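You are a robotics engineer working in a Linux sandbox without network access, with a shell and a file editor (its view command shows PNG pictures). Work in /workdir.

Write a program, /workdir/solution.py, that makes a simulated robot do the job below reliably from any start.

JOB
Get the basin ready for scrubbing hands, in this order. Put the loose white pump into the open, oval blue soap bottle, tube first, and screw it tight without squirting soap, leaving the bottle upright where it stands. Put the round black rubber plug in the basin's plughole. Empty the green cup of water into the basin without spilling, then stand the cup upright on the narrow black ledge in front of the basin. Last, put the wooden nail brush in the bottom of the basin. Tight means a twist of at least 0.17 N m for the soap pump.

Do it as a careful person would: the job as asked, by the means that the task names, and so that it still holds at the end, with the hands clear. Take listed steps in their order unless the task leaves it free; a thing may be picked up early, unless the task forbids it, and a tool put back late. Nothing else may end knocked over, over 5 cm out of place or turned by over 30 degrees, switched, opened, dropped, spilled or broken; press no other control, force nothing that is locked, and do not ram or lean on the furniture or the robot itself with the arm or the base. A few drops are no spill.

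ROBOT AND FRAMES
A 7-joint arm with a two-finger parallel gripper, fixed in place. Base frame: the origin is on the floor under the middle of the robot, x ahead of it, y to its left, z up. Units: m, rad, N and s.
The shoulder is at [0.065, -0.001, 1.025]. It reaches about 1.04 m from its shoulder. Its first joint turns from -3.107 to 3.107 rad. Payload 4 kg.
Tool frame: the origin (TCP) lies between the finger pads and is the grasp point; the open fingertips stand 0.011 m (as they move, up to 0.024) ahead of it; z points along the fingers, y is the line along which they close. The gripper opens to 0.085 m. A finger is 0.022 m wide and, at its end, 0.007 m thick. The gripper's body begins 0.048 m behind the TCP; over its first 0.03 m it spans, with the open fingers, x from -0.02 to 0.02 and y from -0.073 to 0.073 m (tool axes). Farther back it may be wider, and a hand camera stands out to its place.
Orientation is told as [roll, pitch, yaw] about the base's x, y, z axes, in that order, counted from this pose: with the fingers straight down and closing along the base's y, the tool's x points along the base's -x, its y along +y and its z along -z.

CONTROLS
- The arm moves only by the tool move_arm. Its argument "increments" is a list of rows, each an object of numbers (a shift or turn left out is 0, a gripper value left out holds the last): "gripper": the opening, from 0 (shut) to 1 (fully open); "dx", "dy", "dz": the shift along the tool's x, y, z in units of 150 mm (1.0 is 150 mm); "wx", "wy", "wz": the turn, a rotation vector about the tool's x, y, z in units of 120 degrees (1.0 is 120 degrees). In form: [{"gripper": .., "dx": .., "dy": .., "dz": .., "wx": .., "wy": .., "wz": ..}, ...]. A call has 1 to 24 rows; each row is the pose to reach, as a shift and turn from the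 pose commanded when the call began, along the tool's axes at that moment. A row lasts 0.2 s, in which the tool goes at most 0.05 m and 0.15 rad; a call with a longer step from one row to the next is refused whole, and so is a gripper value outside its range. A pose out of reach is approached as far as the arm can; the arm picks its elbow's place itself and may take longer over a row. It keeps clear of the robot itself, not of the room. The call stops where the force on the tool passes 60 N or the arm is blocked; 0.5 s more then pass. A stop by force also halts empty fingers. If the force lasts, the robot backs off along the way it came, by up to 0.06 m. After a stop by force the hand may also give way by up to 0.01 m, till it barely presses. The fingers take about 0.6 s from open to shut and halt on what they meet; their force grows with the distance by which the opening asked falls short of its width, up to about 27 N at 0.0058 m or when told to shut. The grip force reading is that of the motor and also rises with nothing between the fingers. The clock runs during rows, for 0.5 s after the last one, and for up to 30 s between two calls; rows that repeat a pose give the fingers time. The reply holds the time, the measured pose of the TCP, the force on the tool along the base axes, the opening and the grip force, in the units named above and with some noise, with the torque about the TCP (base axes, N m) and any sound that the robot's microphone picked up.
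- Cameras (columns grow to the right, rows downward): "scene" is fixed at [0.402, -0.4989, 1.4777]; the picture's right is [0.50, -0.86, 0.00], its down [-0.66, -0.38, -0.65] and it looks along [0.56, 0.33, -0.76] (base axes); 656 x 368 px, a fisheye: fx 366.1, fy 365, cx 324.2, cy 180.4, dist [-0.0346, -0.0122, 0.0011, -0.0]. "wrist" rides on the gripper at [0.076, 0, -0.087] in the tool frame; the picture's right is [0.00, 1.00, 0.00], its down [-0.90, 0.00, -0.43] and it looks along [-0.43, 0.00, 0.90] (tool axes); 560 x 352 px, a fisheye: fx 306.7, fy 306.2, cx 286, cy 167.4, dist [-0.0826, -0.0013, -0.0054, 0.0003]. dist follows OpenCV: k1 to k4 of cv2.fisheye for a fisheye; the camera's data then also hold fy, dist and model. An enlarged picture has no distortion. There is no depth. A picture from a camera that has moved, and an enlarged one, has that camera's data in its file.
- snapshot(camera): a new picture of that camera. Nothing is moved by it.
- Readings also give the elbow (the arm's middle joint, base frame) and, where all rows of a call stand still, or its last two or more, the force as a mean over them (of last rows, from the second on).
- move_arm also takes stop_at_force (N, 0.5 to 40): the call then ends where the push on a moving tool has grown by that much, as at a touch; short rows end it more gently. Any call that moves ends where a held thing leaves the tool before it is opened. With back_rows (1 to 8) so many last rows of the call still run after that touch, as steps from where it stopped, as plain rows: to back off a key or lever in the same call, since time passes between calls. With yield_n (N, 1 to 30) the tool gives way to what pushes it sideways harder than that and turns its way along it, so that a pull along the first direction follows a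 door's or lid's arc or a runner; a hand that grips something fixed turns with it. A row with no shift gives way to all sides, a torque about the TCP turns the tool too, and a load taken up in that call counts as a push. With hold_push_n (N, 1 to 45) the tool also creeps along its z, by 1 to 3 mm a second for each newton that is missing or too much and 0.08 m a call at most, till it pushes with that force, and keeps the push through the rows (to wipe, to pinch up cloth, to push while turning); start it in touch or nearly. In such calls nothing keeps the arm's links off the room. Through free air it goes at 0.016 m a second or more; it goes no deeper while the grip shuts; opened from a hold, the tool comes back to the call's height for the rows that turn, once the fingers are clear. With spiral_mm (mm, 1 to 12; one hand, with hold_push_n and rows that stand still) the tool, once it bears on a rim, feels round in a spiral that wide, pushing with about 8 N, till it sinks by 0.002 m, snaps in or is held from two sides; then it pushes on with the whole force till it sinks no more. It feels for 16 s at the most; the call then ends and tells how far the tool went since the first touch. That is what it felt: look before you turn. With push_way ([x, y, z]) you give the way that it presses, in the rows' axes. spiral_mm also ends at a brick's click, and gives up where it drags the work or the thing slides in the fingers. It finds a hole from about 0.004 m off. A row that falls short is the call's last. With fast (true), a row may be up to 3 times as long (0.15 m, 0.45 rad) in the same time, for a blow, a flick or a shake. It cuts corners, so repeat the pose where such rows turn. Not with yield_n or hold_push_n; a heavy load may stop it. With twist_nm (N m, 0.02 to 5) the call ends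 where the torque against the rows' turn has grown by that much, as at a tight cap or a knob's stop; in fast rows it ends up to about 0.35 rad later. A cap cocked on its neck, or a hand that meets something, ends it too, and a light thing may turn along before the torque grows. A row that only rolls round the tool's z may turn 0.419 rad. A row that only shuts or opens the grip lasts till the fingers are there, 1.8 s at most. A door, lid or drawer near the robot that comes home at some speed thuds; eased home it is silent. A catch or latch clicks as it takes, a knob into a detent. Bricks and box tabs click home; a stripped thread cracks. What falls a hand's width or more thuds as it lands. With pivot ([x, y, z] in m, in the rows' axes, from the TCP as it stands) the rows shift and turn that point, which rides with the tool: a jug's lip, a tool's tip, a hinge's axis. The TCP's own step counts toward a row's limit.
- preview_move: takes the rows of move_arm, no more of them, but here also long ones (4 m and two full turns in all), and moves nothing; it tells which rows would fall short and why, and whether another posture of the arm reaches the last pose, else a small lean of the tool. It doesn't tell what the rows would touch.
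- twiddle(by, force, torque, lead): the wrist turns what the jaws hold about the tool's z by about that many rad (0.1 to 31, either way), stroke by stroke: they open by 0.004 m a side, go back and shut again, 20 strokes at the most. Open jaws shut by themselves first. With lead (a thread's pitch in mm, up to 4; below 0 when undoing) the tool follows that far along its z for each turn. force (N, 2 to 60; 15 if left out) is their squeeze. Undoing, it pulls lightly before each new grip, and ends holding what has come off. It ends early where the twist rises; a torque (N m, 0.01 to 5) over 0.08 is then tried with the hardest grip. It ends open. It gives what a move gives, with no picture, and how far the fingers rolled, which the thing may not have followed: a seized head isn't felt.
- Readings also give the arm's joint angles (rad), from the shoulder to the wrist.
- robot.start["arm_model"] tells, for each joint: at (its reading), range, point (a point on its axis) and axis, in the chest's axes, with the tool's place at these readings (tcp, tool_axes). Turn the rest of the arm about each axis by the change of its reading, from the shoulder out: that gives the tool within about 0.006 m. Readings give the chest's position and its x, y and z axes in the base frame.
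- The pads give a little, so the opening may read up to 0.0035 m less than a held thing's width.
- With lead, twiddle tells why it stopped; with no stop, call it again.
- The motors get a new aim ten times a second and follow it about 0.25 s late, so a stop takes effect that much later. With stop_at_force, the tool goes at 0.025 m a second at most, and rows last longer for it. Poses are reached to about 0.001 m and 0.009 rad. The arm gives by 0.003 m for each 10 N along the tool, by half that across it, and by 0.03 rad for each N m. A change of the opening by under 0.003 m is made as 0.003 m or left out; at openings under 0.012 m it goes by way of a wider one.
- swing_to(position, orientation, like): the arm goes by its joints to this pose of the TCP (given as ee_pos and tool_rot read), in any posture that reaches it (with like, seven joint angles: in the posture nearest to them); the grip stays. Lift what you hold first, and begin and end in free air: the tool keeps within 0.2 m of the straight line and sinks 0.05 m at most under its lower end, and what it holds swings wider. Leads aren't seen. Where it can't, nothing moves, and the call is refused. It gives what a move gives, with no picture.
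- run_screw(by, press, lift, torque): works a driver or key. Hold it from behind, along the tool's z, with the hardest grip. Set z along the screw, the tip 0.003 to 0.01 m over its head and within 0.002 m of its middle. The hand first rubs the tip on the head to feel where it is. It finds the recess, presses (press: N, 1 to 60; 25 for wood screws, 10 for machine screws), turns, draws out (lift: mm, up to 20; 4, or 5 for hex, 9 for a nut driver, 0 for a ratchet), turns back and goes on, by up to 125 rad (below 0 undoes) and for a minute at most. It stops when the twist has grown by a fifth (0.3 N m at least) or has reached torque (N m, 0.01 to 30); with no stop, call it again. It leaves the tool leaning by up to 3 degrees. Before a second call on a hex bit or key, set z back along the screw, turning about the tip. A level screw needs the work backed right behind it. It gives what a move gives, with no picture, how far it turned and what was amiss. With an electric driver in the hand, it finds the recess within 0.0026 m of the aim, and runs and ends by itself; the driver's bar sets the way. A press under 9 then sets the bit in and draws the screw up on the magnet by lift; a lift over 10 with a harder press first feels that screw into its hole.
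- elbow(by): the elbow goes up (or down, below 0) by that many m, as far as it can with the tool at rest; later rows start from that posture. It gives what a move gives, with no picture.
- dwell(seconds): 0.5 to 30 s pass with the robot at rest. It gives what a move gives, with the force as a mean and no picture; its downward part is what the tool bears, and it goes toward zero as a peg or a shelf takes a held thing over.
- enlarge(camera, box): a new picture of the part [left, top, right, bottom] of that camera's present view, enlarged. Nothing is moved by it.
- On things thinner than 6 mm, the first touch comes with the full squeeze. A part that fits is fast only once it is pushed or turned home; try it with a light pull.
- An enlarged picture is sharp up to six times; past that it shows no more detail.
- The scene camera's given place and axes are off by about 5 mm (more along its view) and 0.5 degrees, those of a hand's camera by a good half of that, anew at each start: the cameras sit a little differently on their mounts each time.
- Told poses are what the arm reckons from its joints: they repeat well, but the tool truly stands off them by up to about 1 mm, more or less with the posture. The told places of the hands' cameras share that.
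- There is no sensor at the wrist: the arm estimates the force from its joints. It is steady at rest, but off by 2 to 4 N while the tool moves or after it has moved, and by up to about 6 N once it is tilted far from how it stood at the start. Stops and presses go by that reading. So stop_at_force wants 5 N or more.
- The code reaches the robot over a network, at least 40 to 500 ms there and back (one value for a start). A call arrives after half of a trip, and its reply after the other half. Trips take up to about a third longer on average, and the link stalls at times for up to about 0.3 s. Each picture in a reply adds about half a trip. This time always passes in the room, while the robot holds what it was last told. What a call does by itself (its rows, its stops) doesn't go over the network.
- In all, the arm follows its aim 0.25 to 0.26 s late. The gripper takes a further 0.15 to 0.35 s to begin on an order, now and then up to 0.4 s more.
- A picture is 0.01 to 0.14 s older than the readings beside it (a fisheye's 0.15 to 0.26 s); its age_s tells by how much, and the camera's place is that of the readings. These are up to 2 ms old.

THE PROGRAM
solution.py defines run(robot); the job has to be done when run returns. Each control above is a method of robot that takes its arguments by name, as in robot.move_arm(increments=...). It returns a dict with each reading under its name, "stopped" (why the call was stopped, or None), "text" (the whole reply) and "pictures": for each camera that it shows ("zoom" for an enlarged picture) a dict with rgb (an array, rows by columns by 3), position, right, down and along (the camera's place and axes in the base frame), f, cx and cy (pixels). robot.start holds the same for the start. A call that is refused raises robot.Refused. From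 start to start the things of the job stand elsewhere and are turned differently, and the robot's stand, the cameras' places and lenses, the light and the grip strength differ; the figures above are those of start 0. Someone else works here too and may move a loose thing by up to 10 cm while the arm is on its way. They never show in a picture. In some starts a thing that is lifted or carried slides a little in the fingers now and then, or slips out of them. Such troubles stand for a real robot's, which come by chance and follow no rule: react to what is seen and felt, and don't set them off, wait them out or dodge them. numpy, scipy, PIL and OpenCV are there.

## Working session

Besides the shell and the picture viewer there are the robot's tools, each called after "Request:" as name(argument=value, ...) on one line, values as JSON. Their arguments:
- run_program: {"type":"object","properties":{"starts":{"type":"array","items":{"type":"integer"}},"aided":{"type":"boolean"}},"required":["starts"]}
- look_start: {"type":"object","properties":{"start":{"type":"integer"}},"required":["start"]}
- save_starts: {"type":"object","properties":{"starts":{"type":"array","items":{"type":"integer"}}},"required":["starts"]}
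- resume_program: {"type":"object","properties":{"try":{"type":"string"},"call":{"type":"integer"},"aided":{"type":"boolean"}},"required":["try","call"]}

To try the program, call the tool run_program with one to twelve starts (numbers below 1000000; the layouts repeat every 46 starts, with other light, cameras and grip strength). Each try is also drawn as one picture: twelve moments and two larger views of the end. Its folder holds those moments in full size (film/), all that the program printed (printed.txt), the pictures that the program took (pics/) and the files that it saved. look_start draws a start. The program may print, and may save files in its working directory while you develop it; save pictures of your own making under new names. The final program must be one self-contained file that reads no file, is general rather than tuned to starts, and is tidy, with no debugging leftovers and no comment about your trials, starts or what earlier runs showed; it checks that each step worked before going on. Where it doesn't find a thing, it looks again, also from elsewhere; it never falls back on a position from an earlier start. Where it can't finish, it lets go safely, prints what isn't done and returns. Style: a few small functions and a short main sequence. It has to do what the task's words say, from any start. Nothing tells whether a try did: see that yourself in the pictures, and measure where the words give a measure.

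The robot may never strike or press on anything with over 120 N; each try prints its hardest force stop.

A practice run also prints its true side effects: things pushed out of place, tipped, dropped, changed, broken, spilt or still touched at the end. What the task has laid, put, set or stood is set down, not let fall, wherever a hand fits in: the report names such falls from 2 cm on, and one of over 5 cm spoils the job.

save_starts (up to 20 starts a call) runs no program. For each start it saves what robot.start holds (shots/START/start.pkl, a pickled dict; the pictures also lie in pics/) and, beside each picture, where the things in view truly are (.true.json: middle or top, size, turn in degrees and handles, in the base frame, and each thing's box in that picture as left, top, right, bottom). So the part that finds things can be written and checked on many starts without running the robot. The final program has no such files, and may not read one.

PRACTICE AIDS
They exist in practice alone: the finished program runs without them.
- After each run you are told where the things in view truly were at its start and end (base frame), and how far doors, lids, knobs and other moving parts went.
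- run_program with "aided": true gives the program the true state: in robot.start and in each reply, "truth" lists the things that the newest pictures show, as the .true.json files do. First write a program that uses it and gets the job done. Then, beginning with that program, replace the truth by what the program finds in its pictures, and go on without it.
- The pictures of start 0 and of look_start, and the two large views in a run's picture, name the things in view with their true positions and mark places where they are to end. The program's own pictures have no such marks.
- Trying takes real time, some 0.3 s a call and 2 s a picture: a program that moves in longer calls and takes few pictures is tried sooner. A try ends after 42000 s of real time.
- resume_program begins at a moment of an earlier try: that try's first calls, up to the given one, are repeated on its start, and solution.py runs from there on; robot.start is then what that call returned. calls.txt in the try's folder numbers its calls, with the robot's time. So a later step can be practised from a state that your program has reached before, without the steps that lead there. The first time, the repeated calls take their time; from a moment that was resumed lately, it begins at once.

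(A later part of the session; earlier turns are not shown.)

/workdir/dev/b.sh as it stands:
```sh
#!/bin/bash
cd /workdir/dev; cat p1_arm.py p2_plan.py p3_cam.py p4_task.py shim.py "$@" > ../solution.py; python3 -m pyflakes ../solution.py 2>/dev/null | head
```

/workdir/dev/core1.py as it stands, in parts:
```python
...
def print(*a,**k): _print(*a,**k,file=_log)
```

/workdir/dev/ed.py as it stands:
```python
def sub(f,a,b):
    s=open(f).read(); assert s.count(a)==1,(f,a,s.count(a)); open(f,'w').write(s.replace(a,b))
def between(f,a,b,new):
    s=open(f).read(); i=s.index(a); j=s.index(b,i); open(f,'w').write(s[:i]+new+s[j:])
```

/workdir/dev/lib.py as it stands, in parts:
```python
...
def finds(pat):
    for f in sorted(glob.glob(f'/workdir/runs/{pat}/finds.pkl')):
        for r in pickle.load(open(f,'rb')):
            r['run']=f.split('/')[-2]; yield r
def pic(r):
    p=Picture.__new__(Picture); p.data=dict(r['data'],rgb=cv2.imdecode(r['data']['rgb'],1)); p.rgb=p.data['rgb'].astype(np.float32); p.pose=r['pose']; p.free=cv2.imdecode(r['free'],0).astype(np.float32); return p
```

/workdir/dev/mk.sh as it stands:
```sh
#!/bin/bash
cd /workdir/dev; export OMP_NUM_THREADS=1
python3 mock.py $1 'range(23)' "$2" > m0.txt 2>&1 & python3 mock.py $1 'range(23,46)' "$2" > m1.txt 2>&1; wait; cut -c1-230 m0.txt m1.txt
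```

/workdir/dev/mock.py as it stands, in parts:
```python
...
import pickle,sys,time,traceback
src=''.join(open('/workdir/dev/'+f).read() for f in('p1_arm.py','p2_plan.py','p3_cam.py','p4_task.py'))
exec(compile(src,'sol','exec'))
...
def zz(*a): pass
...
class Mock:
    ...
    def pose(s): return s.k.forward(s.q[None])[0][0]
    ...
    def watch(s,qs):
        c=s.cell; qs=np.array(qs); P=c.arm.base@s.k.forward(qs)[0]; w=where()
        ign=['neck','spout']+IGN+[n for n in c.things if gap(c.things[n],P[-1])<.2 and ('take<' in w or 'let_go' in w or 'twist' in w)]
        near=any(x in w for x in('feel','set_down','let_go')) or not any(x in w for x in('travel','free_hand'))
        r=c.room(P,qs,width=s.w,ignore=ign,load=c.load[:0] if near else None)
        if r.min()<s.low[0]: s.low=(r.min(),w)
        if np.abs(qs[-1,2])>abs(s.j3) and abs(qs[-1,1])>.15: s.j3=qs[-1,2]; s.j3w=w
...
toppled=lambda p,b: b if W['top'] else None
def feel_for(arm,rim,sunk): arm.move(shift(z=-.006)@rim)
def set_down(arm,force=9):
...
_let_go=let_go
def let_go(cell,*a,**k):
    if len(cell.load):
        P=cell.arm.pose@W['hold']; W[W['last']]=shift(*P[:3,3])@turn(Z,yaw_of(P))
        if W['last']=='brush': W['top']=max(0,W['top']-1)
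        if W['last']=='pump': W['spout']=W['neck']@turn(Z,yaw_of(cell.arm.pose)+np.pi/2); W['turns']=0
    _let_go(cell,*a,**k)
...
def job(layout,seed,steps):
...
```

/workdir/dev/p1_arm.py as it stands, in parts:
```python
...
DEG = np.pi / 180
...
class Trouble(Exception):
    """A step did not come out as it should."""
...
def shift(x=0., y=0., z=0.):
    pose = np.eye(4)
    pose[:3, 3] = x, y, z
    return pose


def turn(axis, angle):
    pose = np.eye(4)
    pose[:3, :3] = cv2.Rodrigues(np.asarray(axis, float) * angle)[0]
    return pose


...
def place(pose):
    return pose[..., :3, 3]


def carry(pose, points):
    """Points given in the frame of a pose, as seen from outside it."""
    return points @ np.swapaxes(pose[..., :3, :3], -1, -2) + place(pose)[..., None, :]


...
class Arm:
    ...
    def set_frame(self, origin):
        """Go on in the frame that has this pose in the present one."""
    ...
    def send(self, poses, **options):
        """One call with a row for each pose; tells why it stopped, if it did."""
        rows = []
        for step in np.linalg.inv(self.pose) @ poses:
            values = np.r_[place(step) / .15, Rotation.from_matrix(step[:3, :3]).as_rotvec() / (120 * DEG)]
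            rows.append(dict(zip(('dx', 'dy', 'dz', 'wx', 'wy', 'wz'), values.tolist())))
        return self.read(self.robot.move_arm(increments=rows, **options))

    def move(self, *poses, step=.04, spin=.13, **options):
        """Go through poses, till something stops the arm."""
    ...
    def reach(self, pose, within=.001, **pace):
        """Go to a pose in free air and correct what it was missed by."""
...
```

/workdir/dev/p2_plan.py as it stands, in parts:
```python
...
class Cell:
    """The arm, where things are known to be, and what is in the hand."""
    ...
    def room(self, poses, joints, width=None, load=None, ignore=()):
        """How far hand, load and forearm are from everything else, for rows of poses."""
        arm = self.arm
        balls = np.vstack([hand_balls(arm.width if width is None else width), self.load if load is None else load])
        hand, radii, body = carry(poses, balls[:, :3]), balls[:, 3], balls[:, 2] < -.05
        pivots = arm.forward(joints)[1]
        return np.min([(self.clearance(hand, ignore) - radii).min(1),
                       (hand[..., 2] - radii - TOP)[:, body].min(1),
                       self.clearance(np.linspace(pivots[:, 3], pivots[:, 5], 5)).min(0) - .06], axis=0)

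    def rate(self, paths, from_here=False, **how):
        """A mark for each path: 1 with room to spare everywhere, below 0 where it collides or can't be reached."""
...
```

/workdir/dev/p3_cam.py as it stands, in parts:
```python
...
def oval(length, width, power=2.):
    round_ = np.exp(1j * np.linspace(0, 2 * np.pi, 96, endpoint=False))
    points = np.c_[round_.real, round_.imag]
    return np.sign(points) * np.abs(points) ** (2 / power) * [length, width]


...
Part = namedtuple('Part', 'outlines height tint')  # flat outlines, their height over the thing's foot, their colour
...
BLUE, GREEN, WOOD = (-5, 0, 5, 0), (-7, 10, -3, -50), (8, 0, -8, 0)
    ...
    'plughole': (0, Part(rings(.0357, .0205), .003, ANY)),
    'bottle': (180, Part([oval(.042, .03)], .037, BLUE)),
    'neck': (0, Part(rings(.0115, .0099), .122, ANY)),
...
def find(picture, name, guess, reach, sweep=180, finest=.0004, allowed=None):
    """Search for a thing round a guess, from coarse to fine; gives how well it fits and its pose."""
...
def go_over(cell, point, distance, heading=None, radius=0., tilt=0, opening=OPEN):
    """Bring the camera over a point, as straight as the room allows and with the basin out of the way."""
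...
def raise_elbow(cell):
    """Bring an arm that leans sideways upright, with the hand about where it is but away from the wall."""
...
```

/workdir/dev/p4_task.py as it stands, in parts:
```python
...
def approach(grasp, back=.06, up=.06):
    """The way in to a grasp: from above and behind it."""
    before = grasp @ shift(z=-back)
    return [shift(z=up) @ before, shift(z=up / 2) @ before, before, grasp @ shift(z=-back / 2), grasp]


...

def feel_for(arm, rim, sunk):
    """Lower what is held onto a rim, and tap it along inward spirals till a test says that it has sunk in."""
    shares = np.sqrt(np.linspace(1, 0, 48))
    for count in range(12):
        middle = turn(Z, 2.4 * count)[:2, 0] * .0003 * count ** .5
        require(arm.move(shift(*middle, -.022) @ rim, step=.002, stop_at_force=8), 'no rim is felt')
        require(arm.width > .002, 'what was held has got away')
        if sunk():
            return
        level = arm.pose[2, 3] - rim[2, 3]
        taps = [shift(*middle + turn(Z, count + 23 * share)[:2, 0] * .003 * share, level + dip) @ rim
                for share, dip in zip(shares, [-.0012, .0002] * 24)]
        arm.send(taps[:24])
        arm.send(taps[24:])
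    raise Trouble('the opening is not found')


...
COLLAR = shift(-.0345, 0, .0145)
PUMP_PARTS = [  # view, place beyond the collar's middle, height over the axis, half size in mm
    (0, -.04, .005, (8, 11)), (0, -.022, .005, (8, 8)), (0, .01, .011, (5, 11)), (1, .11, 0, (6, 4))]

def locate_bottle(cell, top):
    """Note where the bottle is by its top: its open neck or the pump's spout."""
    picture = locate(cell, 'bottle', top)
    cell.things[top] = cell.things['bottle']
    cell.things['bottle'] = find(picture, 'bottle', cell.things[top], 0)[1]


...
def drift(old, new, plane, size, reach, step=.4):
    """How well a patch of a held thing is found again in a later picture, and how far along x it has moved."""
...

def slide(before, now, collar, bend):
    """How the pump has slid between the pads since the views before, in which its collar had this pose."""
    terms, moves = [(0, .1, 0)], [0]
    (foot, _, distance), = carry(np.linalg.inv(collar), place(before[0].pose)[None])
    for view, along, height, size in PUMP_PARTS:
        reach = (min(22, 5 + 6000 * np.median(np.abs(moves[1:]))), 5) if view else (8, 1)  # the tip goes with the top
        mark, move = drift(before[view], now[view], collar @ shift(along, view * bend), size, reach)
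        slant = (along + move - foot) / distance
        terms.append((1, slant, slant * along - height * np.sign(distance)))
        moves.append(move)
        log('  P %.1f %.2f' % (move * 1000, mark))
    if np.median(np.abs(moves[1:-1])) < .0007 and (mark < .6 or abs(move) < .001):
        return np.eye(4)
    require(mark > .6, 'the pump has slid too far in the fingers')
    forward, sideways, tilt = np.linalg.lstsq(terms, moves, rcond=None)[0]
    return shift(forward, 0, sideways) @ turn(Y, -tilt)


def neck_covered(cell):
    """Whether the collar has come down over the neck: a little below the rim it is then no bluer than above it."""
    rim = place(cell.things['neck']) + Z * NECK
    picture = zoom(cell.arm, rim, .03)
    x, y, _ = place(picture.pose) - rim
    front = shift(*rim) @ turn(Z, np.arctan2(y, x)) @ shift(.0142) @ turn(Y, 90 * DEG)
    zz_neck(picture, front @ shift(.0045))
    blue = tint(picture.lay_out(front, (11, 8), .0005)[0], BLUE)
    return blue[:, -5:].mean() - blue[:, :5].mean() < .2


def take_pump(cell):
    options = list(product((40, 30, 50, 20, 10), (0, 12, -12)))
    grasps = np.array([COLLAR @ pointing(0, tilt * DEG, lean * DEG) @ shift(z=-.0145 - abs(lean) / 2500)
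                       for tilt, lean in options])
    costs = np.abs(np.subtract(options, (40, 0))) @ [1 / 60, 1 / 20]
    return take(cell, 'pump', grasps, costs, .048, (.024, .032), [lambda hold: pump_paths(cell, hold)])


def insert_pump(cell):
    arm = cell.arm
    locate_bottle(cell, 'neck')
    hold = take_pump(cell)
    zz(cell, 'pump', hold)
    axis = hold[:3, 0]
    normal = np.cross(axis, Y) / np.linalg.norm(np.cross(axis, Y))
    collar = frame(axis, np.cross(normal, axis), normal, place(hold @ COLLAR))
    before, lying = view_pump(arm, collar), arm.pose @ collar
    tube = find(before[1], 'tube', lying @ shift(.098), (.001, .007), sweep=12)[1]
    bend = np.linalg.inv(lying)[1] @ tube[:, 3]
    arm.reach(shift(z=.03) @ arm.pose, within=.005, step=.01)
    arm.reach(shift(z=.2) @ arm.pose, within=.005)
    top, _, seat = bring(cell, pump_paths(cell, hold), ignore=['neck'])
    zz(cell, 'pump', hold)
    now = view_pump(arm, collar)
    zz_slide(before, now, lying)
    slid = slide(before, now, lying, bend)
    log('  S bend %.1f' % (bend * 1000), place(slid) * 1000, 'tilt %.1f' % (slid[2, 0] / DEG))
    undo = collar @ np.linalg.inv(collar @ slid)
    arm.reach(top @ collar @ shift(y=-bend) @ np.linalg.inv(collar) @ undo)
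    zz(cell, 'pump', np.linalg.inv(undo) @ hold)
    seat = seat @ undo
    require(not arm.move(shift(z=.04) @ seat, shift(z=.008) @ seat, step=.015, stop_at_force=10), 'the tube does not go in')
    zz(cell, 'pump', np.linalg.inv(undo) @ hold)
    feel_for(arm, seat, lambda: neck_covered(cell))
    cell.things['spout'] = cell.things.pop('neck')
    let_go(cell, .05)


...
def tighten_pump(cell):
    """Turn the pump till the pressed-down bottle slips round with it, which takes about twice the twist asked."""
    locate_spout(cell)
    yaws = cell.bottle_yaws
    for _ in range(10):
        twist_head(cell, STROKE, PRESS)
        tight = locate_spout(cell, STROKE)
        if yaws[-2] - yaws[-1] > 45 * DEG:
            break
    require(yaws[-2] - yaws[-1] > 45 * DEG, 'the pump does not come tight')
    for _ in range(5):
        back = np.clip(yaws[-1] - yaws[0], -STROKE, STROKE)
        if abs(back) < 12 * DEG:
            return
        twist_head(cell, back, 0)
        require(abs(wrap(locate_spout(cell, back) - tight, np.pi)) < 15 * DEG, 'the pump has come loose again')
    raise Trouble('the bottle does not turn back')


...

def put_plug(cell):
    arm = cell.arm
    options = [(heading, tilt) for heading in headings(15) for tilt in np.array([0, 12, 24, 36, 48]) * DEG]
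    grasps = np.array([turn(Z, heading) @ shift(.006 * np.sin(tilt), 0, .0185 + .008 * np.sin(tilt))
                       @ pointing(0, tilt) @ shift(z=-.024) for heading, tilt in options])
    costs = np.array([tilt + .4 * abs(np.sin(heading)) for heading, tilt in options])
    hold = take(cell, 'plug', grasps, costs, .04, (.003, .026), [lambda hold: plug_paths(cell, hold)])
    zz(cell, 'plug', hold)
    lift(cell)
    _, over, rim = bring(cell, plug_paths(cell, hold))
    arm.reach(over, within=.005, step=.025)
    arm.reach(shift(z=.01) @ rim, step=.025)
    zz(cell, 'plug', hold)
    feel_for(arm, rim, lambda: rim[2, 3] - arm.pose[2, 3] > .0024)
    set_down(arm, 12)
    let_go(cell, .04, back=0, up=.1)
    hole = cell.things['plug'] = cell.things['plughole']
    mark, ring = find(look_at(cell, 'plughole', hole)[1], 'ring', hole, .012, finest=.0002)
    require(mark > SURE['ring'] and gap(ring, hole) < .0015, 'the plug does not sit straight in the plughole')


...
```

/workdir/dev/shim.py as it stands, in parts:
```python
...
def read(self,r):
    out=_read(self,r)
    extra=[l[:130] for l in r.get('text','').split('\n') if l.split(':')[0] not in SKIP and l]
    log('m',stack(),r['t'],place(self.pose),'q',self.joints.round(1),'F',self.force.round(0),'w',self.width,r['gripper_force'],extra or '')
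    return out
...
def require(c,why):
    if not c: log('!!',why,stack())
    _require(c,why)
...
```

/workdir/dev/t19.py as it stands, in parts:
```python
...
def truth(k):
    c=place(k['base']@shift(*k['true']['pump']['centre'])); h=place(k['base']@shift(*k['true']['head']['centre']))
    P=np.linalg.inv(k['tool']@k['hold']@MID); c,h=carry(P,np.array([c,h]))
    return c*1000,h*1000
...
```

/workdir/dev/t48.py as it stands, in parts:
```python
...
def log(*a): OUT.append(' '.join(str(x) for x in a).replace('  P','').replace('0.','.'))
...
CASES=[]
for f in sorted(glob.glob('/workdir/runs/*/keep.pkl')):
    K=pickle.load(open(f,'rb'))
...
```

```bash
cd /workdir/dev && cat > e1.py <<'EOF'
from ed import *
f='p4_task.py'
between(f,'def feel_for(arm, rim, sunk):','def let_go','''def scatter(spacing):
    """Sideways shifts that cover a growing disc evenly."""
    return [shift(*turn(Z, 2.4 * count)[:2, 0] * spacing * count ** .5) for count in range(16)]


def touch(arm, pose):
    """Lower what is held through a pose till it is stopped; gives how far below the pose that is."""
    require(arm.move(shift(z=-.022) @ pose, step=.002, stop_at_force=8), 'no rim is felt')
    require(arm.width > .002, 'what was held has got away')
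    return pose[2, 3] - arm.pose[2, 3]


''')
between(f,'PUMP_PARTS = [','\n\n\ndef locate_bottle','''PUMP_MARKS = np.array([  # place beyond the collar's middle, height over the axis: head, stem, collar's edge, tube's tip
    (-.04, .005), (-.022, .005), (.01, .011), (.11, 0)])''')
between(f,'def slide(before','def neck_covered','''def slide(before, now, collar, bend):
    """How the pump has slid between the pads since the views before, in which its collar had this pose."""
    places, heights = PUMP_MARKS.T
    tops = [drift(before[0], now[0], collar @ shift(along), size, (8, 1))[1]
            for along, size in zip(places, [(8, 11), (8, 8), (5, 11)])]
    top, stir = np.median(tops), np.median(np.abs(tops))
    mark, tip = drift(before[1], now[1], collar @ shift(places[-1], bend), (6, 4), (min(22, 5 + 6000 * stir), 5))
    log('  P', np.round(tops, 4) * 1000, '%.1f %.2f' % (tip * 1000, mark))
    if stir < .0007 and (mark < .6 or abs(tip) < .001):
        return np.eye(4)
    require(mark > .6, 'the pump has slid too far in the fingers')
    moves = np.r_[np.clip(tops, top - .0015, top + .0015), tip]
    (foot, _, distance), = carry(np.linalg.inv(collar), place(before[0].pose)[None])
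    slants = (places + moves - foot) / distance
    terms = np.c_[np.ones(4), slants, slants * places - heights * np.sign(distance)]
    forward, sideways, tilt = np.linalg.lstsq([*terms, (0, .1, 0)], [*moves, 0], rcond=None)[0]
    return shift(forward, 0, sideways) @ turn(Y, -tilt)


''')
sub(f,'def take_pump(cell):','''def seat_pump(cell, seat):
    """Lower the collar onto the rim, and tap it along inward spirals till it slips over the neck."""
    shares = np.sqrt(np.linspace(1, 0, 48))
    for count, aside in enumerate(scatter(.0003)):
        depth = touch(cell.arm, aside @ seat)
        if neck_covered(cell):
            return
        taps = [shift(*turn(Z, count + 23 * share)[:2, 0] * .003 * share, dip - depth) @ aside @ seat
                for share, dip in zip(shares, [-.0012, .0002] * 24)]
        cell.arm.send(taps[:24])
        cell.arm.send(taps[24:])
    raise Trouble('the collar does not go over the neck')


def take_pump(cell):''')
sub(f,"    feel_for(arm, seat, lambda: neck_covered(cell))","    seat_pump(cell, seat)")
sub(f,'''    arm.reach(shift(z=.01) @ rim, step=.025)
    zz(cell, 'plug', hold)
    feel_for(arm, rim, lambda: rim[2, 3] - arm.pose[2, 3] > .0024)
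''','''    seat_plug(arm, rim)
    zz(cell, 'plug', hold)
''')
sub(f,'def put_plug(cell):','''def seat_plug(arm, rim):
    """Dab the plug round the plughole till it sinks in."""
    for aside in scatter(.001):
        arm.reach(shift(z=.008) @ aside @ rim, step=.025)
        if touch(arm, aside @ rim) > .0024:
            return
    raise Trouble('the plug does not go into the plughole')


def put_plug(cell):''')
sub(f,"if abs(back) < 12 * DEG:","if abs(back) < 9 * DEG:")
sub(f,"np.pi)) < 15 * DEG, 'the pump has come loose again')","np.pi)) < 20 * DEG, 'the pump has come loose again')")
sub('p3_cam.py',"'bottle': (180, Part([oval(.042, .03)], .037, BLUE)),","'bottle': (180, Part([oval(.042, .03)], .037, BLUE), Part([oval(.042, .028)], .037, BLUE)),")
sub('mock.py',"def feel_for(arm,rim,sunk): arm.move(shift(z=-.006)@rim)","def touch(arm,rim): arm.move(shift(z=-.006)@rim); return .006\nneck_covered=lambda cell:True")
sub('mock.py',"for x in('feel','set_down','let_go'))","for x in('seat_','set_down','let_go'))")
EOF
python3 e1.py; sed -i "s/for f in sorted(glob.glob('\/workdir\/runs\/\*\/keep.pkl'))/for f in sorted(glob.glob('\/workdir\/runs\/0[45]*\/keep.pkl'))/" t48.py; python3 t48.py 2>&1 | grep -v "fwd 0.0 side 0.0" | cut -c1-170
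cat > t55.py <<'EOF'
exec(open('lib.py').read())
pos=[];neg=[]
for r in finds(sys.argv[1]):
    for f in r['finds']:
        if f['name']=='bottle' and np.size(f['reach'])==2 and f['true'] is not None:
            m,P=find(pic(r),'bottle',f['guess'],f['reach'],finest=.002,allowed=on_counter)
            (pos if np.linalg.norm((place(P)-place(f['true']))[:2])<.025 else neg).append((round(m,2),round(f['mark'],2)))
print(sorted(pos)[:8],len(pos),'neg',sorted(neg)[-5:])
EOF
python3 t55.py '0[345]*'
```

```text
045_start221  [-.4 -.4  .4] 3.6 .65 => fwd 0.6 side -2.6 tilt -0.7 -> mid -3.1  TRUE mid [-1.9 -2.6]
052_start205  [-1.2 -1.6 -1.2] 7.2 .64 => fwd -1.0 side -2.1 tilt -3.3 -> mid -4.8  TRUE mid [-2.4 -4.3]
052_start217  [-.8 -1.2  .4] 6.0 .55 => the pump has slid too far in the fingers  TRUE mid [ 0.2 -6. ]
052_start217  [-2.8 -2.4 -3.6] 6.0 .63 => fwd -2.4 side -2.2 tilt -4.1 -> mid -5.6  TRUE mid [-1.8 -5.9]
052_start221  [-.8 -1.2  .4] 6.0 .62 => fwd 0.6 side -4.2 tilt -1.3 -> mid -5.2  TRUE mid [-0.9 -4.5]
056_start217  [-2.4 -2.8 -1.6] 7.6 .56 => the pump has slid too far in the fingers  TRUE mid [-2.9 -6.7]
059_start226  [-8.  -1.6 -1.6] 4.0 .77 => fwd -1.7 side -3.8 tilt -1.1 -> mid -4.6  TRUE mid [-0.  -3.4]
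059_start228  [.4 .4 .8] 5.2 .71 => fwd 1.7 side -2.7 tilt -1.3 -> mid -3.8  TRUE mid [ 1.5 -2.8]
[(np.float32(0.36), np.float32(0.39)), (np.float32(0.37), np.float32(0.38)), (np.float32(0.37), np.float32(0.4)), (np.float32(0.37), np.float32(0.4)), (np.float32(0.38), np.float32(0.4)), (np.float32(0.39), np.float32(0.42)), (np.float32(0.4), np.float32(0.41)), (np.float32(0.4), np.float32(0.43))] 91 neg [(np.float32(0.29), np.float32(0.29)), (np.float32(0.3), np.float32(0.3)), (np.float32(0.3), np.float32(0.31)), (np.float32(0.31), np.float32(0.31))]
```

```bash
cd /workdir/dev && cat > t51.py <<'EOF'
exec(open('mock.py').read().split("if __name__")[0])
n=int(sys.argv[1]); V=True
r=Mock(n); c=r.cell=Cell(r); T=truth(n); b=T['white basin']; arm=c.arm
arm.set_frame(shift(*b['centre'][:2])@turn(Z,b['yaw']*DEG))
raise_elbow(c)
go_over(c,np.array([0,0,.772]),.21,None,.036)
EOF
python3 t51.py 357 2>&1 | tail -22
```

```text
    elbow<raise_elbow [ 0.297 -0.46   1.168] [-1.9 -0.3 -1.5  1.4 -0.3  1.7 -2.7]
Traceback (most recent call last):
  File "/workdir/dev/t51.py", line 5, in <module>
    raise_elbow(c)
    ~~~~~~~~~~~^^^
  File "sol", line 632, in raise_elbow
  File "sol", line 369, in travel
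  File "sol", line 361, in detour
Trouble: there is no clear way
```

```bash
cd /workdir/dev && sed -i 's/self.clearance(np.linspace(pivots\[:, 3\], pivots\[:, 5\], 5)).min(0)/self.clearance(np.linspace(pivots[:, 3], pivots[:, 5], 5), ignore).min(0)/' p2_plan.py && export OMP_NUM_THREADS=1; (python3 t52.py 0 > m0.txt 2>&1 & python3 t52.py 1 > m1.txt 2>&1; wait); cut -c1-150 m0.txt m1.txt; ./mk.sh 12345 '[1]'; ./b.sh
```

```text
0 of 260
0 of 313
4 1 put_plug FAIL there is no way to take the plug [plan_grasp<take<take<put_plug] [0.28, -0.19, 169]
10 1 put_brush ROOM -0.007 reach<travel<bring<move_brush
19 1 insert_pump ROOM -0.004 let_go<let_go<insert_pump
3 of 23 time 305
24 1 insert_pump ROOM -0.004 let_go<let_go<insert_pump
1 of 23 time 307
```

```bash
cd /workdir/dev && cat t46.py | head -30; cat > t56.py <<'EOF'
exec(open('mock.py').read().split("if __name__")[0])
_pg=plan_grasp
def plan_grasp(cell,name,grasps,costs,opening,uses):
    try: return _pg(cell,name,grasps,costs,opening,uses)
    except Trouble:
        print({n:place(p)[:2].round(3).tolist() for n,p in cell.things.items()})
        paths=np.array([approach(cell.things[name]@g) for g in grasps]); m=cell.rate(paths,width=opening,ignore=[name]); print(np.sort(m)[-6:])
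        raise
print(job(int(sys.argv[2]),int(sys.argv[3]),list(map(int,sys.argv[1]))))
EOF
python3 t56.py 3 4 1; python3 mock.py 1 '[19]' '[1]' -v | tail -8; python3 mock.py 12345 '[10]' '[1]' -v | tail -16
```

```text
import sys; A=sys.argv[1:]; sys.argv=sys.argv[:1]
exec(open('mock.py').read().split("if __name__")[0])
_watch=Mock.watch
def watch(s,qs):
    old=s.low[0]; _watch(s,qs)
    if s.low[0]<min(old,-.001):
        c=s.cell; qs=np.array(qs); P,pv,_=c.arm.forward(qs)
        hb=hand_balls(s.w); balls=np.vstack([hb,c.load]); pts=carry(P,balls[:,:3]); d=c.clearance(pts,['neck','spout'])-balls[:,3]
        i,j=np.unravel_index(d.argmin(),d.shape); fa=np.linspace(pv[:,3],pv[:,5],5); f=c.clearance(fa)-.06; k,m=np.unravel_index(f.argmin(),f.shape)
        print('  ',s.low[1],'hand %.3f'%d.min(),'ball',balls[j],'load' if j>=len(hb) else '','at',pts[i,j],'row',i,len(qs),'| forearm %.3f'%f.min(),fa[k,m],k,'q',qs[0].round(1),qs[-1].round(1))
Mock.watch=watch
for a in A:
    l,s,st=a.split(','); print(a); print(job(int(l),int(s),list(map(int,st)))[0])
{'plughole': [0.003, -0.006], 'bottle': [0.013, -0.25], 'spout': [0.013, -0.25], 'plug': [0.276, -0.186], 'cup': [0.292, -0.16], 'brush': [-0.066, -0.222]}
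[-0.461 -0.453 -0.449 -0.433 -0.419 -0.404]
(['put_plug FAIL there is no way to take the plug [plan_grasp<plan_grasp<take<take<put_plug] [0.28, -0.19, 169]'], 4.4)
    reach<travel<bring<insert_pump [ 0.004 -0.26   1.005] [1.7 0.6 0.  2.1 1.4 1.3 0.6]
    reach<insert_pump [ 0.004 -0.26   1.005] [1.7 0.6 0.  2.1 1.4 1.3 0.6]
    insert_pump [ 0.004 -0.26   0.888] [1.7 0.9 0.  2.1 1.5 1.2 0.2]
    touch<seat_pump<insert_pump [ 0.004 -0.26   0.874] [1.7 0.9 0.  2.1 1.5 1.2 0.2]
    grip<let_go<let_go<insert_pump [ 0.004 -0.26   0.874] [1.7 0.9 0.  2.1 1.5 1.2 0.2]
    let_go<let_go<insert_pump [-0.032 -0.304  0.954] [ 1.8  0.7 -0.   2.1  1.3  1.3  0.4]
19 1 insert_pump ROOM -0.004 let_go<let_go<insert_pump
1 of 1 time 30
    take<take<move_brush [-0.169 -0.227  0.831] [ 1.5  0.6 -0.1  2.   1.4  0.5  2.5]
    take<take<move_brush [-0.168 -0.21   0.806] [ 1.5  0.7 -0.   2.   1.5  0.4  2.5]
    take<take<move_brush [-0.168 -0.193  0.781] [ 1.5  0.8 -0.   2.   1.6  0.4  2.4]
    grip<take<take<move_brush<put_brush [-0.168 -0.193  0.781] [ 1.5  0.8 -0.   2.   1.6  0.4  2.4]
    lift<move_brush<put_brush [-0.169 -0.239  0.93 ] [ 1.7  0.5 -0.   2.1  1.6  0.7  2.3]
    reach<travel<bring<move_brush [ 0.02  -0.239  1.11 ] [ 1.4 -0.2  0.2  2.2  0.9  0.5  2.9]
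    swing<travel<bring<move_brush<put_brush [ 0.075 -0.037  1.11 ] [ 0.6  0.7  0.   0.9 -0.6  1.5 -0.2]
    reach<travel<bring<move_brush [ 0.075 -0.037  0.968] [ 0.6  0.7  0.   1.2 -0.6  1.1  0. ]
    reach<move_brush<put_brush [ 0.075 -0.037  0.836] [ 0.5  0.9 -0.1  1.3 -0.7  0.9  0.2]
    set_down<move_brush<put_brush [ 0.075 -0.037  0.82 ] [ 0.5  0.9 -0.1  1.3 -0.7  0.9  0.3]
    grip<let_go<let_go<move_brush<put_brush [ 0.075 -0.037  0.82 ] [ 0.5  0.9 -0.1  1.3 -0.7  0.9  0.3]
    let_go<let_go<move_brush<put_brush [ 0.075 -0.037  0.97 ] [ 0.6  0.7  0.   1.2 -0.6  1.1  0. ]
    reach<travel<go_over<look_at [ 0.079 -0.058  0.914] [ 0.7  0.6 -0.1  1.6 -0.3  0.6  0.8]
    grip<go_over<look_at<locate<put_brush [ 0.079 -0.058  0.914] [ 0.7  0.6 -0.1  1.6 -0.3  0.6  0.8]
10 1 put_brush ROOM -0.007 reach<travel<bring<move_brush
1 of 1 time 310
```

Request:
run_program(starts=[232,233,330,357,234,235,236,237,238,239], aided=true)

```text
start 232: the program ran to its end; ended at 1028 s after 495 calls; force stops 0; side effects: pressed on wall x- with the arm or base; picture: runs/065_start232/film.png
truly, at the start (base frame, m): blue soap bottle middle [0.37, -0.289, 0.805], turned -141.0 degrees; rubber basin plug middle [0.296, -0.461, 0.763], turned 56.0 degrees; plughole top [0.55, -0.455, 0.772], turned -135.0 degrees; plastic cup middle [0.002, -0.36, 0.794], turned -120.0 degrees; white basin middle [0.556, -0.457, 0.808], turned -135.0 degrees; basin ledge top [0.383, -0.284, 0.744], turned -135.0 degrees; nail brush middle [0.541, -0.179, 0.761], turned 97.0 degrees; basin top [0.556, -0.457, 0.78], turned -135.0 degrees
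truly, at the end (base frame, m): blue soap bottle middle [0.366, -0.298, 0.805], turned -141.0 degrees; rubber basin plug middle [0.549, -0.455, 0.791], turned 8.0 degrees; plughole top [0.55, -0.455, 0.772], turned -135.0 degrees; plastic cup middle [0.26, -0.406, 0.794], turned -126.0 degrees; white basin middle [0.556, -0.457, 0.808], turned -135.0 degrees; basin ledge top [0.383, -0.284, 0.744], turned -135.0 degrees; nail brush middle [0.54, -0.18, 0.761], turned 97.0 degrees; basin top [0.556, -0.457, 0.78], turned -135.0 degrees; soap pump head middle [0.374, -0.296, 0.895], slid to -0.0 (shut 0.0, open 0.011); soap pump middle [0.366, -0.298, 0.813], turned 100.0 degrees; tap knob middle [0.626, -0.532, 1.034], turned to 0.0 degrees (shut 0.0, open 90.0)
truly, parts that move: soap pump head slides from 0 (shut) to 11 (open) mm: -0 at the start, -0 to 0.6 on the way, -0 at the end; tap knob turns from 0 (shut) to 90 (open) degrees: 0 at the start, 0 to 0 on the way, 0 at the end; spare pump head slides from 0 (shut) to 11 (open) mm: -0 at the start, -0 to -0 on the way, -0 at the end
put_brush: the brush cannot be gripped
put_brush: the brush cannot be gripped
put_brush: the brush cannot be gripped
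put_brush: the brush cannot be gripped
Not done: put the brush in the basin

start 233: the program ran to its end; ended at 646 s after 284 calls; force stops 0; side effects: none; picture: runs/065_start233/film.png
truly, at the start (base frame, m): blue soap bottle middle [0.36, 0.37, 0.805], turned -51.0 degrees; rubber basin plug middle [0.478, 0.219, 0.763], turned -129.0 degrees; plughole top [0.525, 0.549, 0.772], turned -45.0 degrees; plastic cup middle [0.655, 0.059, 0.794], turned 67.0 degrees; white basin middle [0.528, 0.556, 0.808], turned -45.0 degrees; basin ledge top [0.355, 0.383, 0.744], turned -45.0 degrees; nail brush middle [0.238, 0.452, 0.761], turned 116.0 degrees; basin top [0.528, 0.556, 0.78], turned -45.0 degrees
truly, at the end (base frame, m): blue soap bottle middle [0.357, 0.366, 0.805], turned -50.0 degrees; rubber basin plug middle [0.525, 0.549, 0.791], turned 92.0 degrees; plughole top [0.525, 0.549, 0.772], turned -45.0 degrees; plastic cup middle [0.454, 0.281, 0.794], turned 112.0 degrees; white basin middle [0.528, 0.556, 0.808], turned -45.0 degrees; basin ledge top [0.355, 0.383, 0.744], turned -45.0 degrees; nail brush middle [0.459, 0.588, 0.799], turned 62.0 degrees; basin top [0.528, 0.556, 0.78], turned -45.0 degrees; soap pump head middle [0.355, 0.374, 0.895], slid to -0.0 (shut 0.0, open 0.011); soap pump middle [0.357, 0.366, 0.813], turned -168.0 degrees
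truly, parts that move: tap knob turns from 0 (shut) to 90 (open) degrees: 0 at the start, 0 to 0 on the way, 0 at the end; soap pump head slides from 0 (shut) to 11 (open) mm: -0 at the start, -0 to 0.6 on the way, -0 at the end; spare pump head slides from 0 (shut) to 11 (open) mm: -0 at the start, -0 to -0 on the way, -0 at the end

start 330: the program ran to its end; ended at 594 s after 294 calls; force stops 0; side effects: none; picture: runs/065_start330/film.png
truly, at the start (base frame, m): blue soap bottle middle [0.254, 0.405, 0.805], turned -51.0 degrees; rubber basin plug middle [0.382, 0.256, 0.763], turned 143.0 degrees; plughole top [0.419, 0.585, 0.772], turned -45.0 degrees; plastic cup middle [0.436, 0.115, 0.794], turned -37.0 degrees; white basin middle [0.421, 0.591, 0.808], turned -45.0 degrees; nail brush middle [0.17, 0.499, 0.761], turned -34.0 degrees; basin top [0.421, 0.591, 0.78], turned -45.0 degrees
truly, at the end (base frame, m): blue soap bottle middle [0.255, 0.406, 0.805], turned -53.0 degrees; rubber basin plug middle [0.419, 0.585, 0.791], turned 101.0 degrees; plughole top [0.419, 0.585, 0.772], turned -45.0 degrees; plastic cup middle [0.392, 0.275, 0.794], turned 147.0 degrees; white basin middle [0.421, 0.591, 0.808], turned -45.0 degrees; nail brush middle [0.438, 0.545, 0.797], turned -10.0 degrees; basin top [0.421, 0.591, 0.78], turned -45.0 degrees; soap pump head middle [0.252, 0.398, 0.895], slid to -0.0 (shut 0.0, open 0.011); soap pump middle [0.255, 0.406, 0.813], turned -23.0 degrees; tap knob middle [0.497, 0.661, 1.034], turned to 0.0 degrees (shut 0.0, open 90.0)
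truly, parts that move: soap pump head slides from 0 (shut) to 11 (open) mm: -0 at the start, -0 to 0.6 on the way, -0 at the end; tap knob turns from 0 (shut) to 90 (open) degrees: 0 at the start, 0 to 0 on the way, 0 at the end; spare pump head slides from 0 (shut) to 11 (open) mm: -0 at the start, -0 to -0 on the way, -0 at the end

start 357: the program ran to its end; ended at 542 s after 292 calls; force stops 0; side effects: none; picture: runs/065_start357/film.png
truly, at the start (base frame, m): blue soap bottle middle [0.324, 0.335, 0.805], turned -51.0 degrees; rubber basin plug middle [0.475, 0.246, 0.763], turned 140.0 degrees; plughole top [0.49, 0.514, 0.772], turned -45.0 degrees; plastic cup middle [0.684, -0.012, 0.794], turned 78.0 degrees; white basin middle [0.492, 0.521, 0.808], turned -45.0 degrees; basin ledge top [0.319, 0.348, 0.744], turned -45.0 degrees; nail brush middle [0.236, 0.485, 0.761], turned -156.0 degrees; basin top [0.492, 0.521, 0.78], turned -45.0 degrees
truly, at the end (base frame, m): blue soap bottle middle [0.332, 0.348, 0.805], turned -56.0 degrees; rubber basin plug middle [0.49, 0.514, 0.791], turned 101.0 degrees; plughole top [0.49, 0.514, 0.772], turned -45.0 degrees; plastic cup middle [0.455, 0.214, 0.794], turned -127.0 degrees; white basin middle [0.492, 0.521, 0.808], turned -45.0 degrees; basin ledge top [0.319, 0.348, 0.744], turned -45.0 degrees; nail brush middle [0.425, 0.521, 0.799], turned 95.0 degrees; basin top [0.492, 0.521, 0.78], turned -45.0 degrees; soap pump head middle [0.324, 0.344, 0.895], slid to -0.0 (shut 0.0, open 0.011); soap pump middle [0.332, 0.348, 0.813], turned -66.0 degrees; tap knob middle [0.568, 0.591, 1.034], turned to 0.0 degrees (shut 0.0, open 90.0)
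truly, parts that move: tap knob turns from 0 (shut) to 90 (open) degrees: 0 at the start, 0 to 0 on the way, 0 at the end; soap pump head slides from 0 (shut) to 11 (open) mm: -0 at the start, -0 to 0.7 on the way, -0 at the end; spare pump head slides from 0 (shut) to 11 (open) mm: -0 at the start, -0 to -0 on the way, -0 at the end

start 234: the program ran to its end; ended at 596 s after 362 calls; force stops 0; side effects: none; picture: runs/065_start234/film.png
truly, at the start (base frame, m): blue soap bottle middle [0.324, 0.405, 0.805], turned -51.0 degrees; rubber basin plug middle [0.497, 0.277, 0.763], turned 145.0 degrees; plughole top [0.49, 0.585, 0.772], turned -45.0 degrees; plastic cup middle [0.608, 0.328, 0.794], turned -93.0 degrees; white basin middle [0.492, 0.591, 0.808], turned -45.0 degrees; nail brush middle [0.239, 0.482, 0.761], turned -160.0 degrees; basin top [0.492, 0.591, 0.78], turned -45.0 degrees; soap pump head middle [0.399, 0.314, 0.755], slid to -0.0 (shut 0.0, open 0.011); soap pump middle [0.37, 0.391, 0.758], turned 26.0 degrees
truly, at the end (base frame, m): blue soap bottle middle [0.315, 0.409, 0.805], turned -52.0 degrees; rubber basin plug middle [0.49, 0.585, 0.791], turned 101.0 degrees; plughole top [0.49, 0.585, 0.772], turned -45.0 degrees; plastic cup middle [0.458, 0.277, 0.794], turned -98.0 degrees; white basin middle [0.492, 0.591, 0.808], turned -45.0 degrees; nail brush middle [0.508, 0.546, 0.797], turned 172.0 degrees; basin top [0.492, 0.591, 0.78], turned -45.0 degrees; soap pump head middle [0.314, 0.417, 0.895], slid to -0.0 (shut 0.0, open 0.011); soap pump middle [0.315, 0.409, 0.813], turned -170.0 degrees; tap knob middle [0.568, 0.661, 1.034], turned to 0.0 degrees (shut 0.0, open 90.0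)
truly, parts that move: soap pump head slides from 0 (shut) to 11 (open) mm: -0 at the start, -0 to 0.7 on the way, -0 at the end; tap knob turns from 0 (shut) to 90 (open) degrees: 0 at the start, 0 to 0 on the way, 0 at the end; spare pump head slides from 0 (shut) to 11 (open) mm: -0 at the start, -0 to -0 on the way, -0 at the end
insert_pump: the pump has slid too far in the fingers

start 235: the program ran to its end; ended at 521 s after 307 calls; force stops 0; side effects: none; picture: runs/065_start235/film.png
truly, at the start (base frame, m): blue soap bottle middle [0.324, 0.335, 0.805], turned -51.0 degrees; rubber basin plug middle [0.452, 0.209, 0.763], turned 6.0 degrees; plughole top [0.49, 0.514, 0.772], turned -45.0 degrees; plastic cup middle [0.638, 0.048, 0.794], turned -146.0 degrees; white basin middle [0.492, 0.521, 0.808], turned -45.0 degrees; nail brush middle [0.223, 0.422, 0.761], turned 151.0 degrees; basin top [0.492, 0.521, 0.78], turned -45.0 degrees
truly, at the end (base frame, m): blue soap bottle middle [0.328, 0.33, 0.805], turned -55.0 degrees; rubber basin plug middle [0.49, 0.514, 0.791], turned -29.0 degrees; plughole top [0.49, 0.514, 0.772], turned -45.0 degrees; plastic cup middle [0.462, 0.204, 0.794], turned 3.0 degrees; white basin middle [0.492, 0.521, 0.808], turned -45.0 degrees; nail brush middle [0.518, 0.455, 0.798], turned 20.0 degrees; basin top [0.492, 0.521, 0.78], turned -45.0 degrees; soap pump head middle [0.325, 0.322, 0.895], slid to -0.0 (shut 0.0, open 0.011); soap pump middle [0.328, 0.33, 0.813], turned -24.0 degrees; tap knob middle [0.568, 0.591, 1.034], turned to 0.0 degrees (shut 0.0, open 90.0)
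truly, parts that move: tap knob turns from 0 (shut) to 90 (open) degrees: 0 at the start, 0 to 0 on the way, 0 at the end; soap pump head slides from 0 (shut) to 11 (open) mm: -0 at the start, -0 to 0.7 on the way, -0 at the end; spare pump head slides from 0 (shut) to 11 (open) mm: -0 at the start, -0 to -0 on the way, -0 at the end
put_plug: what was gripped is not lifted

start 236: the program ran to its end; ended at 640 s after 356 calls; force stops 0; side effects: nail brush tipped; picture: runs/065_start236/film.png
truly, at the start (base frame, m): blue soap bottle middle [0.289, 0.441, 0.805], turned -51.0 degrees; rubber basin plug middle [0.401, 0.296, 0.763], turned -152.0 degrees; plughole top [0.454, 0.62, 0.772], turned -45.0 degrees; plastic cup middle [0.554, 0.321, 0.794], turned 95.0 degrees; white basin middle [0.457, 0.627, 0.808], turned -45.0 degrees; basin ledge top [0.284, 0.454, 0.744], turned -45.0 degrees; nail brush middle [0.232, 0.516, 0.761], turned -150.0 degrees; basin top [0.457, 0.627, 0.78], turned -45.0 degrees
truly, at the end (base frame, m): blue soap bottle middle [0.296, 0.446, 0.805], turned -55.0 degrees; rubber basin plug middle [0.454, 0.621, 0.791], turned 76.0 degrees; plughole top [0.454, 0.62, 0.772], turned -45.0 degrees; plastic cup middle [0.361, 0.374, 0.794], turned 118.0 degrees; white basin middle [0.457, 0.627, 0.808], turned -45.0 degrees; nail brush middle [0.421, 0.683, 0.798], turned -155.0 degrees; basin top [0.457, 0.627, 0.78], turned -45.0 degrees; soap pump head middle [0.295, 0.454, 0.895], slid to -0.0 (shut 0.0, open 0.011); soap pump middle [0.296, 0.446, 0.813], turned -175.0 degrees; tap knob middle [0.532, 0.697, 1.034], turned to 0.0 degrees (shut 0.0, open 90.0)
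truly, parts that move: tap knob turns from 0 (shut) to 90 (open) degrees: 0 at the start, 0 to 0 on the way, 0 at the end; soap pump head slides from 0 (shut) to 11 (open) mm: -0 at the start, -0 to 0.7 on the way, -0 at the end; spare pump head slides from 0 (shut) to 11 (open) mm: -0 at the start, -0 to -0 on the way, -0 at the end
put_brush: what was gripped is not lifted

start 237: the program ran to its end; ended at 638 s after 327 calls; force stops 0; side effects: none; picture: runs/065_start237/film.png
truly, at the start (base frame, m): blue soap bottle middle [0.416, 0.057, 0.805], turned -96.0 degrees; rubber basin plug middle [0.445, -0.155, 0.763], turned 58.0 degrees; plughole top [0.66, 0.067, 0.772], turned -90.0 degrees; plastic cup middle [0.287, -0.342, 0.794], turned 73.0 degrees; white basin middle [0.666, 0.07, 0.808], turned -90.0 degrees; nail brush middle [0.458, 0.297, 0.761], turned -138.0 degrees; basin top [0.666, 0.07, 0.78], turned -90.0 degrees; tap knob middle [0.769, 0.066, 1.034], turned to 0.0 degrees (shut 0.0, open 90.0)
truly, at the end (base frame, m): blue soap bottle middle [0.421, 0.062, 0.805], turned -94.0 degrees; rubber basin plug middle [0.66, 0.067, 0.791], turned -35.0 degrees; plughole top [0.66, 0.067, 0.772], turned -90.0 degrees; plastic cup middle [0.42, -0.129, 0.794], turned 104.0 degrees; white basin middle [0.666, 0.07, 0.808], turned -90.0 degrees; nail brush middle [0.664, 0.012, 0.797], turned -150.0 degrees; basin top [0.666, 0.07, 0.78], turned -90.0 degrees; soap pump head middle [0.425, 0.07, 0.895], slid to -0.0 (shut 0.0, open 0.011); soap pump middle [0.421, 0.062, 0.813], turned 148.0 degrees; tap knob middle [0.769, 0.066, 1.034], turned to 0.0 degrees (shut 0.0, open 90.0)
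truly, parts that move: tap knob turns from 0 (shut) to 90 (open) degrees: 0 at the start, 0 to 0 on the way, 0 at the end; soap pump head slides from 0 (shut) to 11 (open) mm: -0 at the start, -0 to 0.7 on the way, -0 at the end; spare pump head slides from 0 (shut) to 11 (open) mm: -0 at the start, -0 to -0 on the way, -0 at the end

start 238: the program ran to its end; ended at 576 s after 302 calls; force stops 0; side effects: none; picture: runs/065_start238/film.png
truly, at the start (base frame, m): blue soap bottle middle [0.254, 0.405, 0.805], turned -51.0 degrees; rubber basin plug middle [0.382, 0.256, 0.763], turned 143.0 degrees; plughole top [0.419, 0.585, 0.772], turned -45.0 degrees; plastic cup middle [0.436, 0.115, 0.794], turned -37.0 degrees; white basin middle [0.421, 0.591, 0.808], turned -45.0 degrees; basin ledge top [0.249, 0.419, 0.744], turned -45.0 degrees; nail brush middle [0.17, 0.499, 0.761], turned -34.0 degrees; basin top [0.421, 0.591, 0.78], turned -45.0 degrees; soap pump middle [0.299, 0.391, 0.758], turned 26.0 degrees; soap pump head middle [0.328, 0.314, 0.755], slid to -0.0 (shut 0.0, open 0.011)
truly, at the end (base frame, m): blue soap bottle middle [0.249, 0.401, 0.805], turned -48.0 degrees; rubber basin plug middle [0.419, 0.585, 0.791], turned 119.0 degrees; plughole top [0.419, 0.585, 0.772], turned -45.0 degrees; plastic cup middle [0.369, 0.297, 0.794], turned 173.0 degrees; white basin middle [0.421, 0.591, 0.808], turned -45.0 degrees; basin ledge top [0.249, 0.419, 0.744], turned -45.0 degrees; nail brush middle [0.435, 0.538, 0.798], turned -11.0 degrees; basin top [0.421, 0.591, 0.78], turned -45.0 degrees; soap pump head middle [0.246, 0.393, 0.895], slid to -0.0 (shut 0.0, open 0.011); soap pump middle [0.249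, 0.401, 0.813], turned -16.0 degrees; tap knob middle [0.497, 0.661, 1.034], turned to 0.0 degrees (shut 0.0, open 90.0)
truly, parts that move: soap pump head slides from 0 (shut) to 11 (open) mm: -0 at the start, -0 to 0.6 on the way, -0 at the end; tap knob turns from 0 (shut) to 90 (open) degrees: 0 at the start, 0 to 0 on the way, 0 at the end; spare pump head slides from 0 (shut) to 11 (open) mm: -0 at the start, -0 to -0 on the way, -0 at the end

start 239: the program ran to its end; ended at 766 s after 412 calls; force stops 0; side effects: stopper was dropped, not set down; picture: runs/065_start239/film.png
truly, at the start (base frame, m): blue soap bottle middle [0.289, 0.37, 0.805], turned -51.0 degrees; rubber basin plug middle [0.416, 0.209, 0.763], turned -164.0 degrees; plughole top [0.455, 0.549, 0.772], turned -45.0 degrees; plastic cup middle [0.56, 0.134, 0.794], turned 143.0 degrees; white basin middle [0.457, 0.556, 0.808], turned -45.0 degrees; nail brush middle [0.156, 0.561, 0.761], turned 58.0 degrees; basin top [0.457, 0.556, 0.78], turned -45.0 degrees
truly, at the end (base frame, m): blue soap bottle middle [0.293, 0.372, 0.805], turned -55.0 degrees; rubber basin plug middle [0.477, 0.551, 0.797], turned 47.0 degrees; plughole top [0.455, 0.549, 0.772], turned -45.0 degrees; plastic cup middle [0.56, 0.134, 0.794], turned 143.0 degrees; white basin middle [0.457, 0.556, 0.808], turned -45.0 degrees; nail brush middle [0.156, 0.561, 0.761], turned 58.0 degrees; basin top [0.457, 0.556, 0.78], turned -45.0 degrees; tap knob middle [0.532, 0.626, 1.034], turned to 0.0 degrees (shut 0.0, open 90.0); soap pump head middle [0.29, 0.364, 0.895], slid to -0.0 (shut 0.0, open 0.011); soap pump middle [0.293, 0.372, 0.813], turned -24.0 degrees
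truly, parts that move: tap knob turns from 0 (shut) to 90 (open) degrees: 0 at the start, 0 to 0 on the way, 0 at the end; soap pump head slides from 0 (shut) to 11 (open) mm: -0 at the start, -0 to 0.7 on the way, -0 at the end; spare pump head slides from 0 (shut) to 11 (open) mm: -0 at the start, -0 to -0 on the way, -0 at the end
put_plug: the arm was stopped on its way
put_plug: the plug is nowhere to be seen
put_plug: the plug is nowhere to be seen
put_plug: the plug is nowhere to be seen
Not done: plug the basin; empty the cup and stand it on the ledge; put the brush in the basin
```

```bash
cd /workdir/dev && cat > rep.py <<'EOF'
import sys,re,glob
for d in sorted(glob.glob('/workdir/runs/'+sys.argv[1]+'*')):
    L=open(d+'/log.txt').read().split('\n')
    n=lambda p: sum(bool(re.search(p,l)) for l in L)
    dabs=[ '%.1f'%((float(re.search(r'\[([^\]]*)\]',a).group(1).split()[2])-.008-float(re.search(r'\[([^\]]*)\]',b).group(1).split()[2]))*1000) for a,b in zip(L,L[1:]) if b.startswith('m touch<seat_plug')]
    print(d[14:],'rounds',n('^  N '),'plug',dabs,'strokes',n('^m let_go<twist'),'refused',n('refused'),'slide',[l[4:] for l in L if l.startswith('  P')][-1:],[l[3:70] for l in L if l.startswith('!!') and 'refused' not in l or 'FAILED' in l])
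EOF
python3 rep.py 065
```

```text
065_start232 rounds 4 plug ['1.2', '1.0', '2.5'] strokes 6 refused 0 slide ['[0.  0.  0.4] -0.4 0.70'] []
065_start233 rounds 3 plug ['4.6'] strokes 6 refused 0 slide ['[0. 0. 0.] 0.0 0.72'] []
065_start234 rounds 2 plug ['-2.5', '-0.2', '-3.6', '-3.3', '-2.7', '-4.1', '-1.3', '-3.8', '-3.9', '-1.5', '-4.4', '-3.3', '-2.8', '-3.9', '3.0'] strokes 6 refused 0 slide ['[-0.4  0.   0. ] 0.0 0.83'] ['the pump has slid too far in the fingers slide<insert_pump']
065_start235 rounds 1 plug ['4.2'] strokes 6 refused 1 slide ['[-1.2 -1.6 -1.2] 1.2 0.66'] ['what was gripped is not lifted lift<put_plug']
065_start236 rounds 4 plug ['4.7'] strokes 6 refused 0 slide ['[0.  0.  0.4] 0.0 0.67'] ['what was gripped is not lifted lift<move_brush<put_brush']
065_start237 rounds 4 plug ['3.7'] strokes 6 refused 0 slide ['[0.  0.  0.4] -0.4 0.71'] []
065_start238 rounds 5 plug ['4.2'] strokes 6 refused 1 slide ['[0.  0.  0.4] 0.0 0.74'] []
065_start239 rounds 2 plug [] strokes 6 refused 0 slide ['[-0.4 -2.  -0.4] 4.8 0.70'] ['the arm was stopped on its way reach<travel<bring<put_plu']
065_start330 rounds 3 plug ['4.0'] strokes 6 refused 1 slide ['[0.  0.  0.4] -0.4 0.66'] []
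065_start357 rounds 4 plug ['2.3', '1.1', '3.5'] strokes 6 refused 2 slide ['[0. 0. 0.] 0.0 0.47'] []
```

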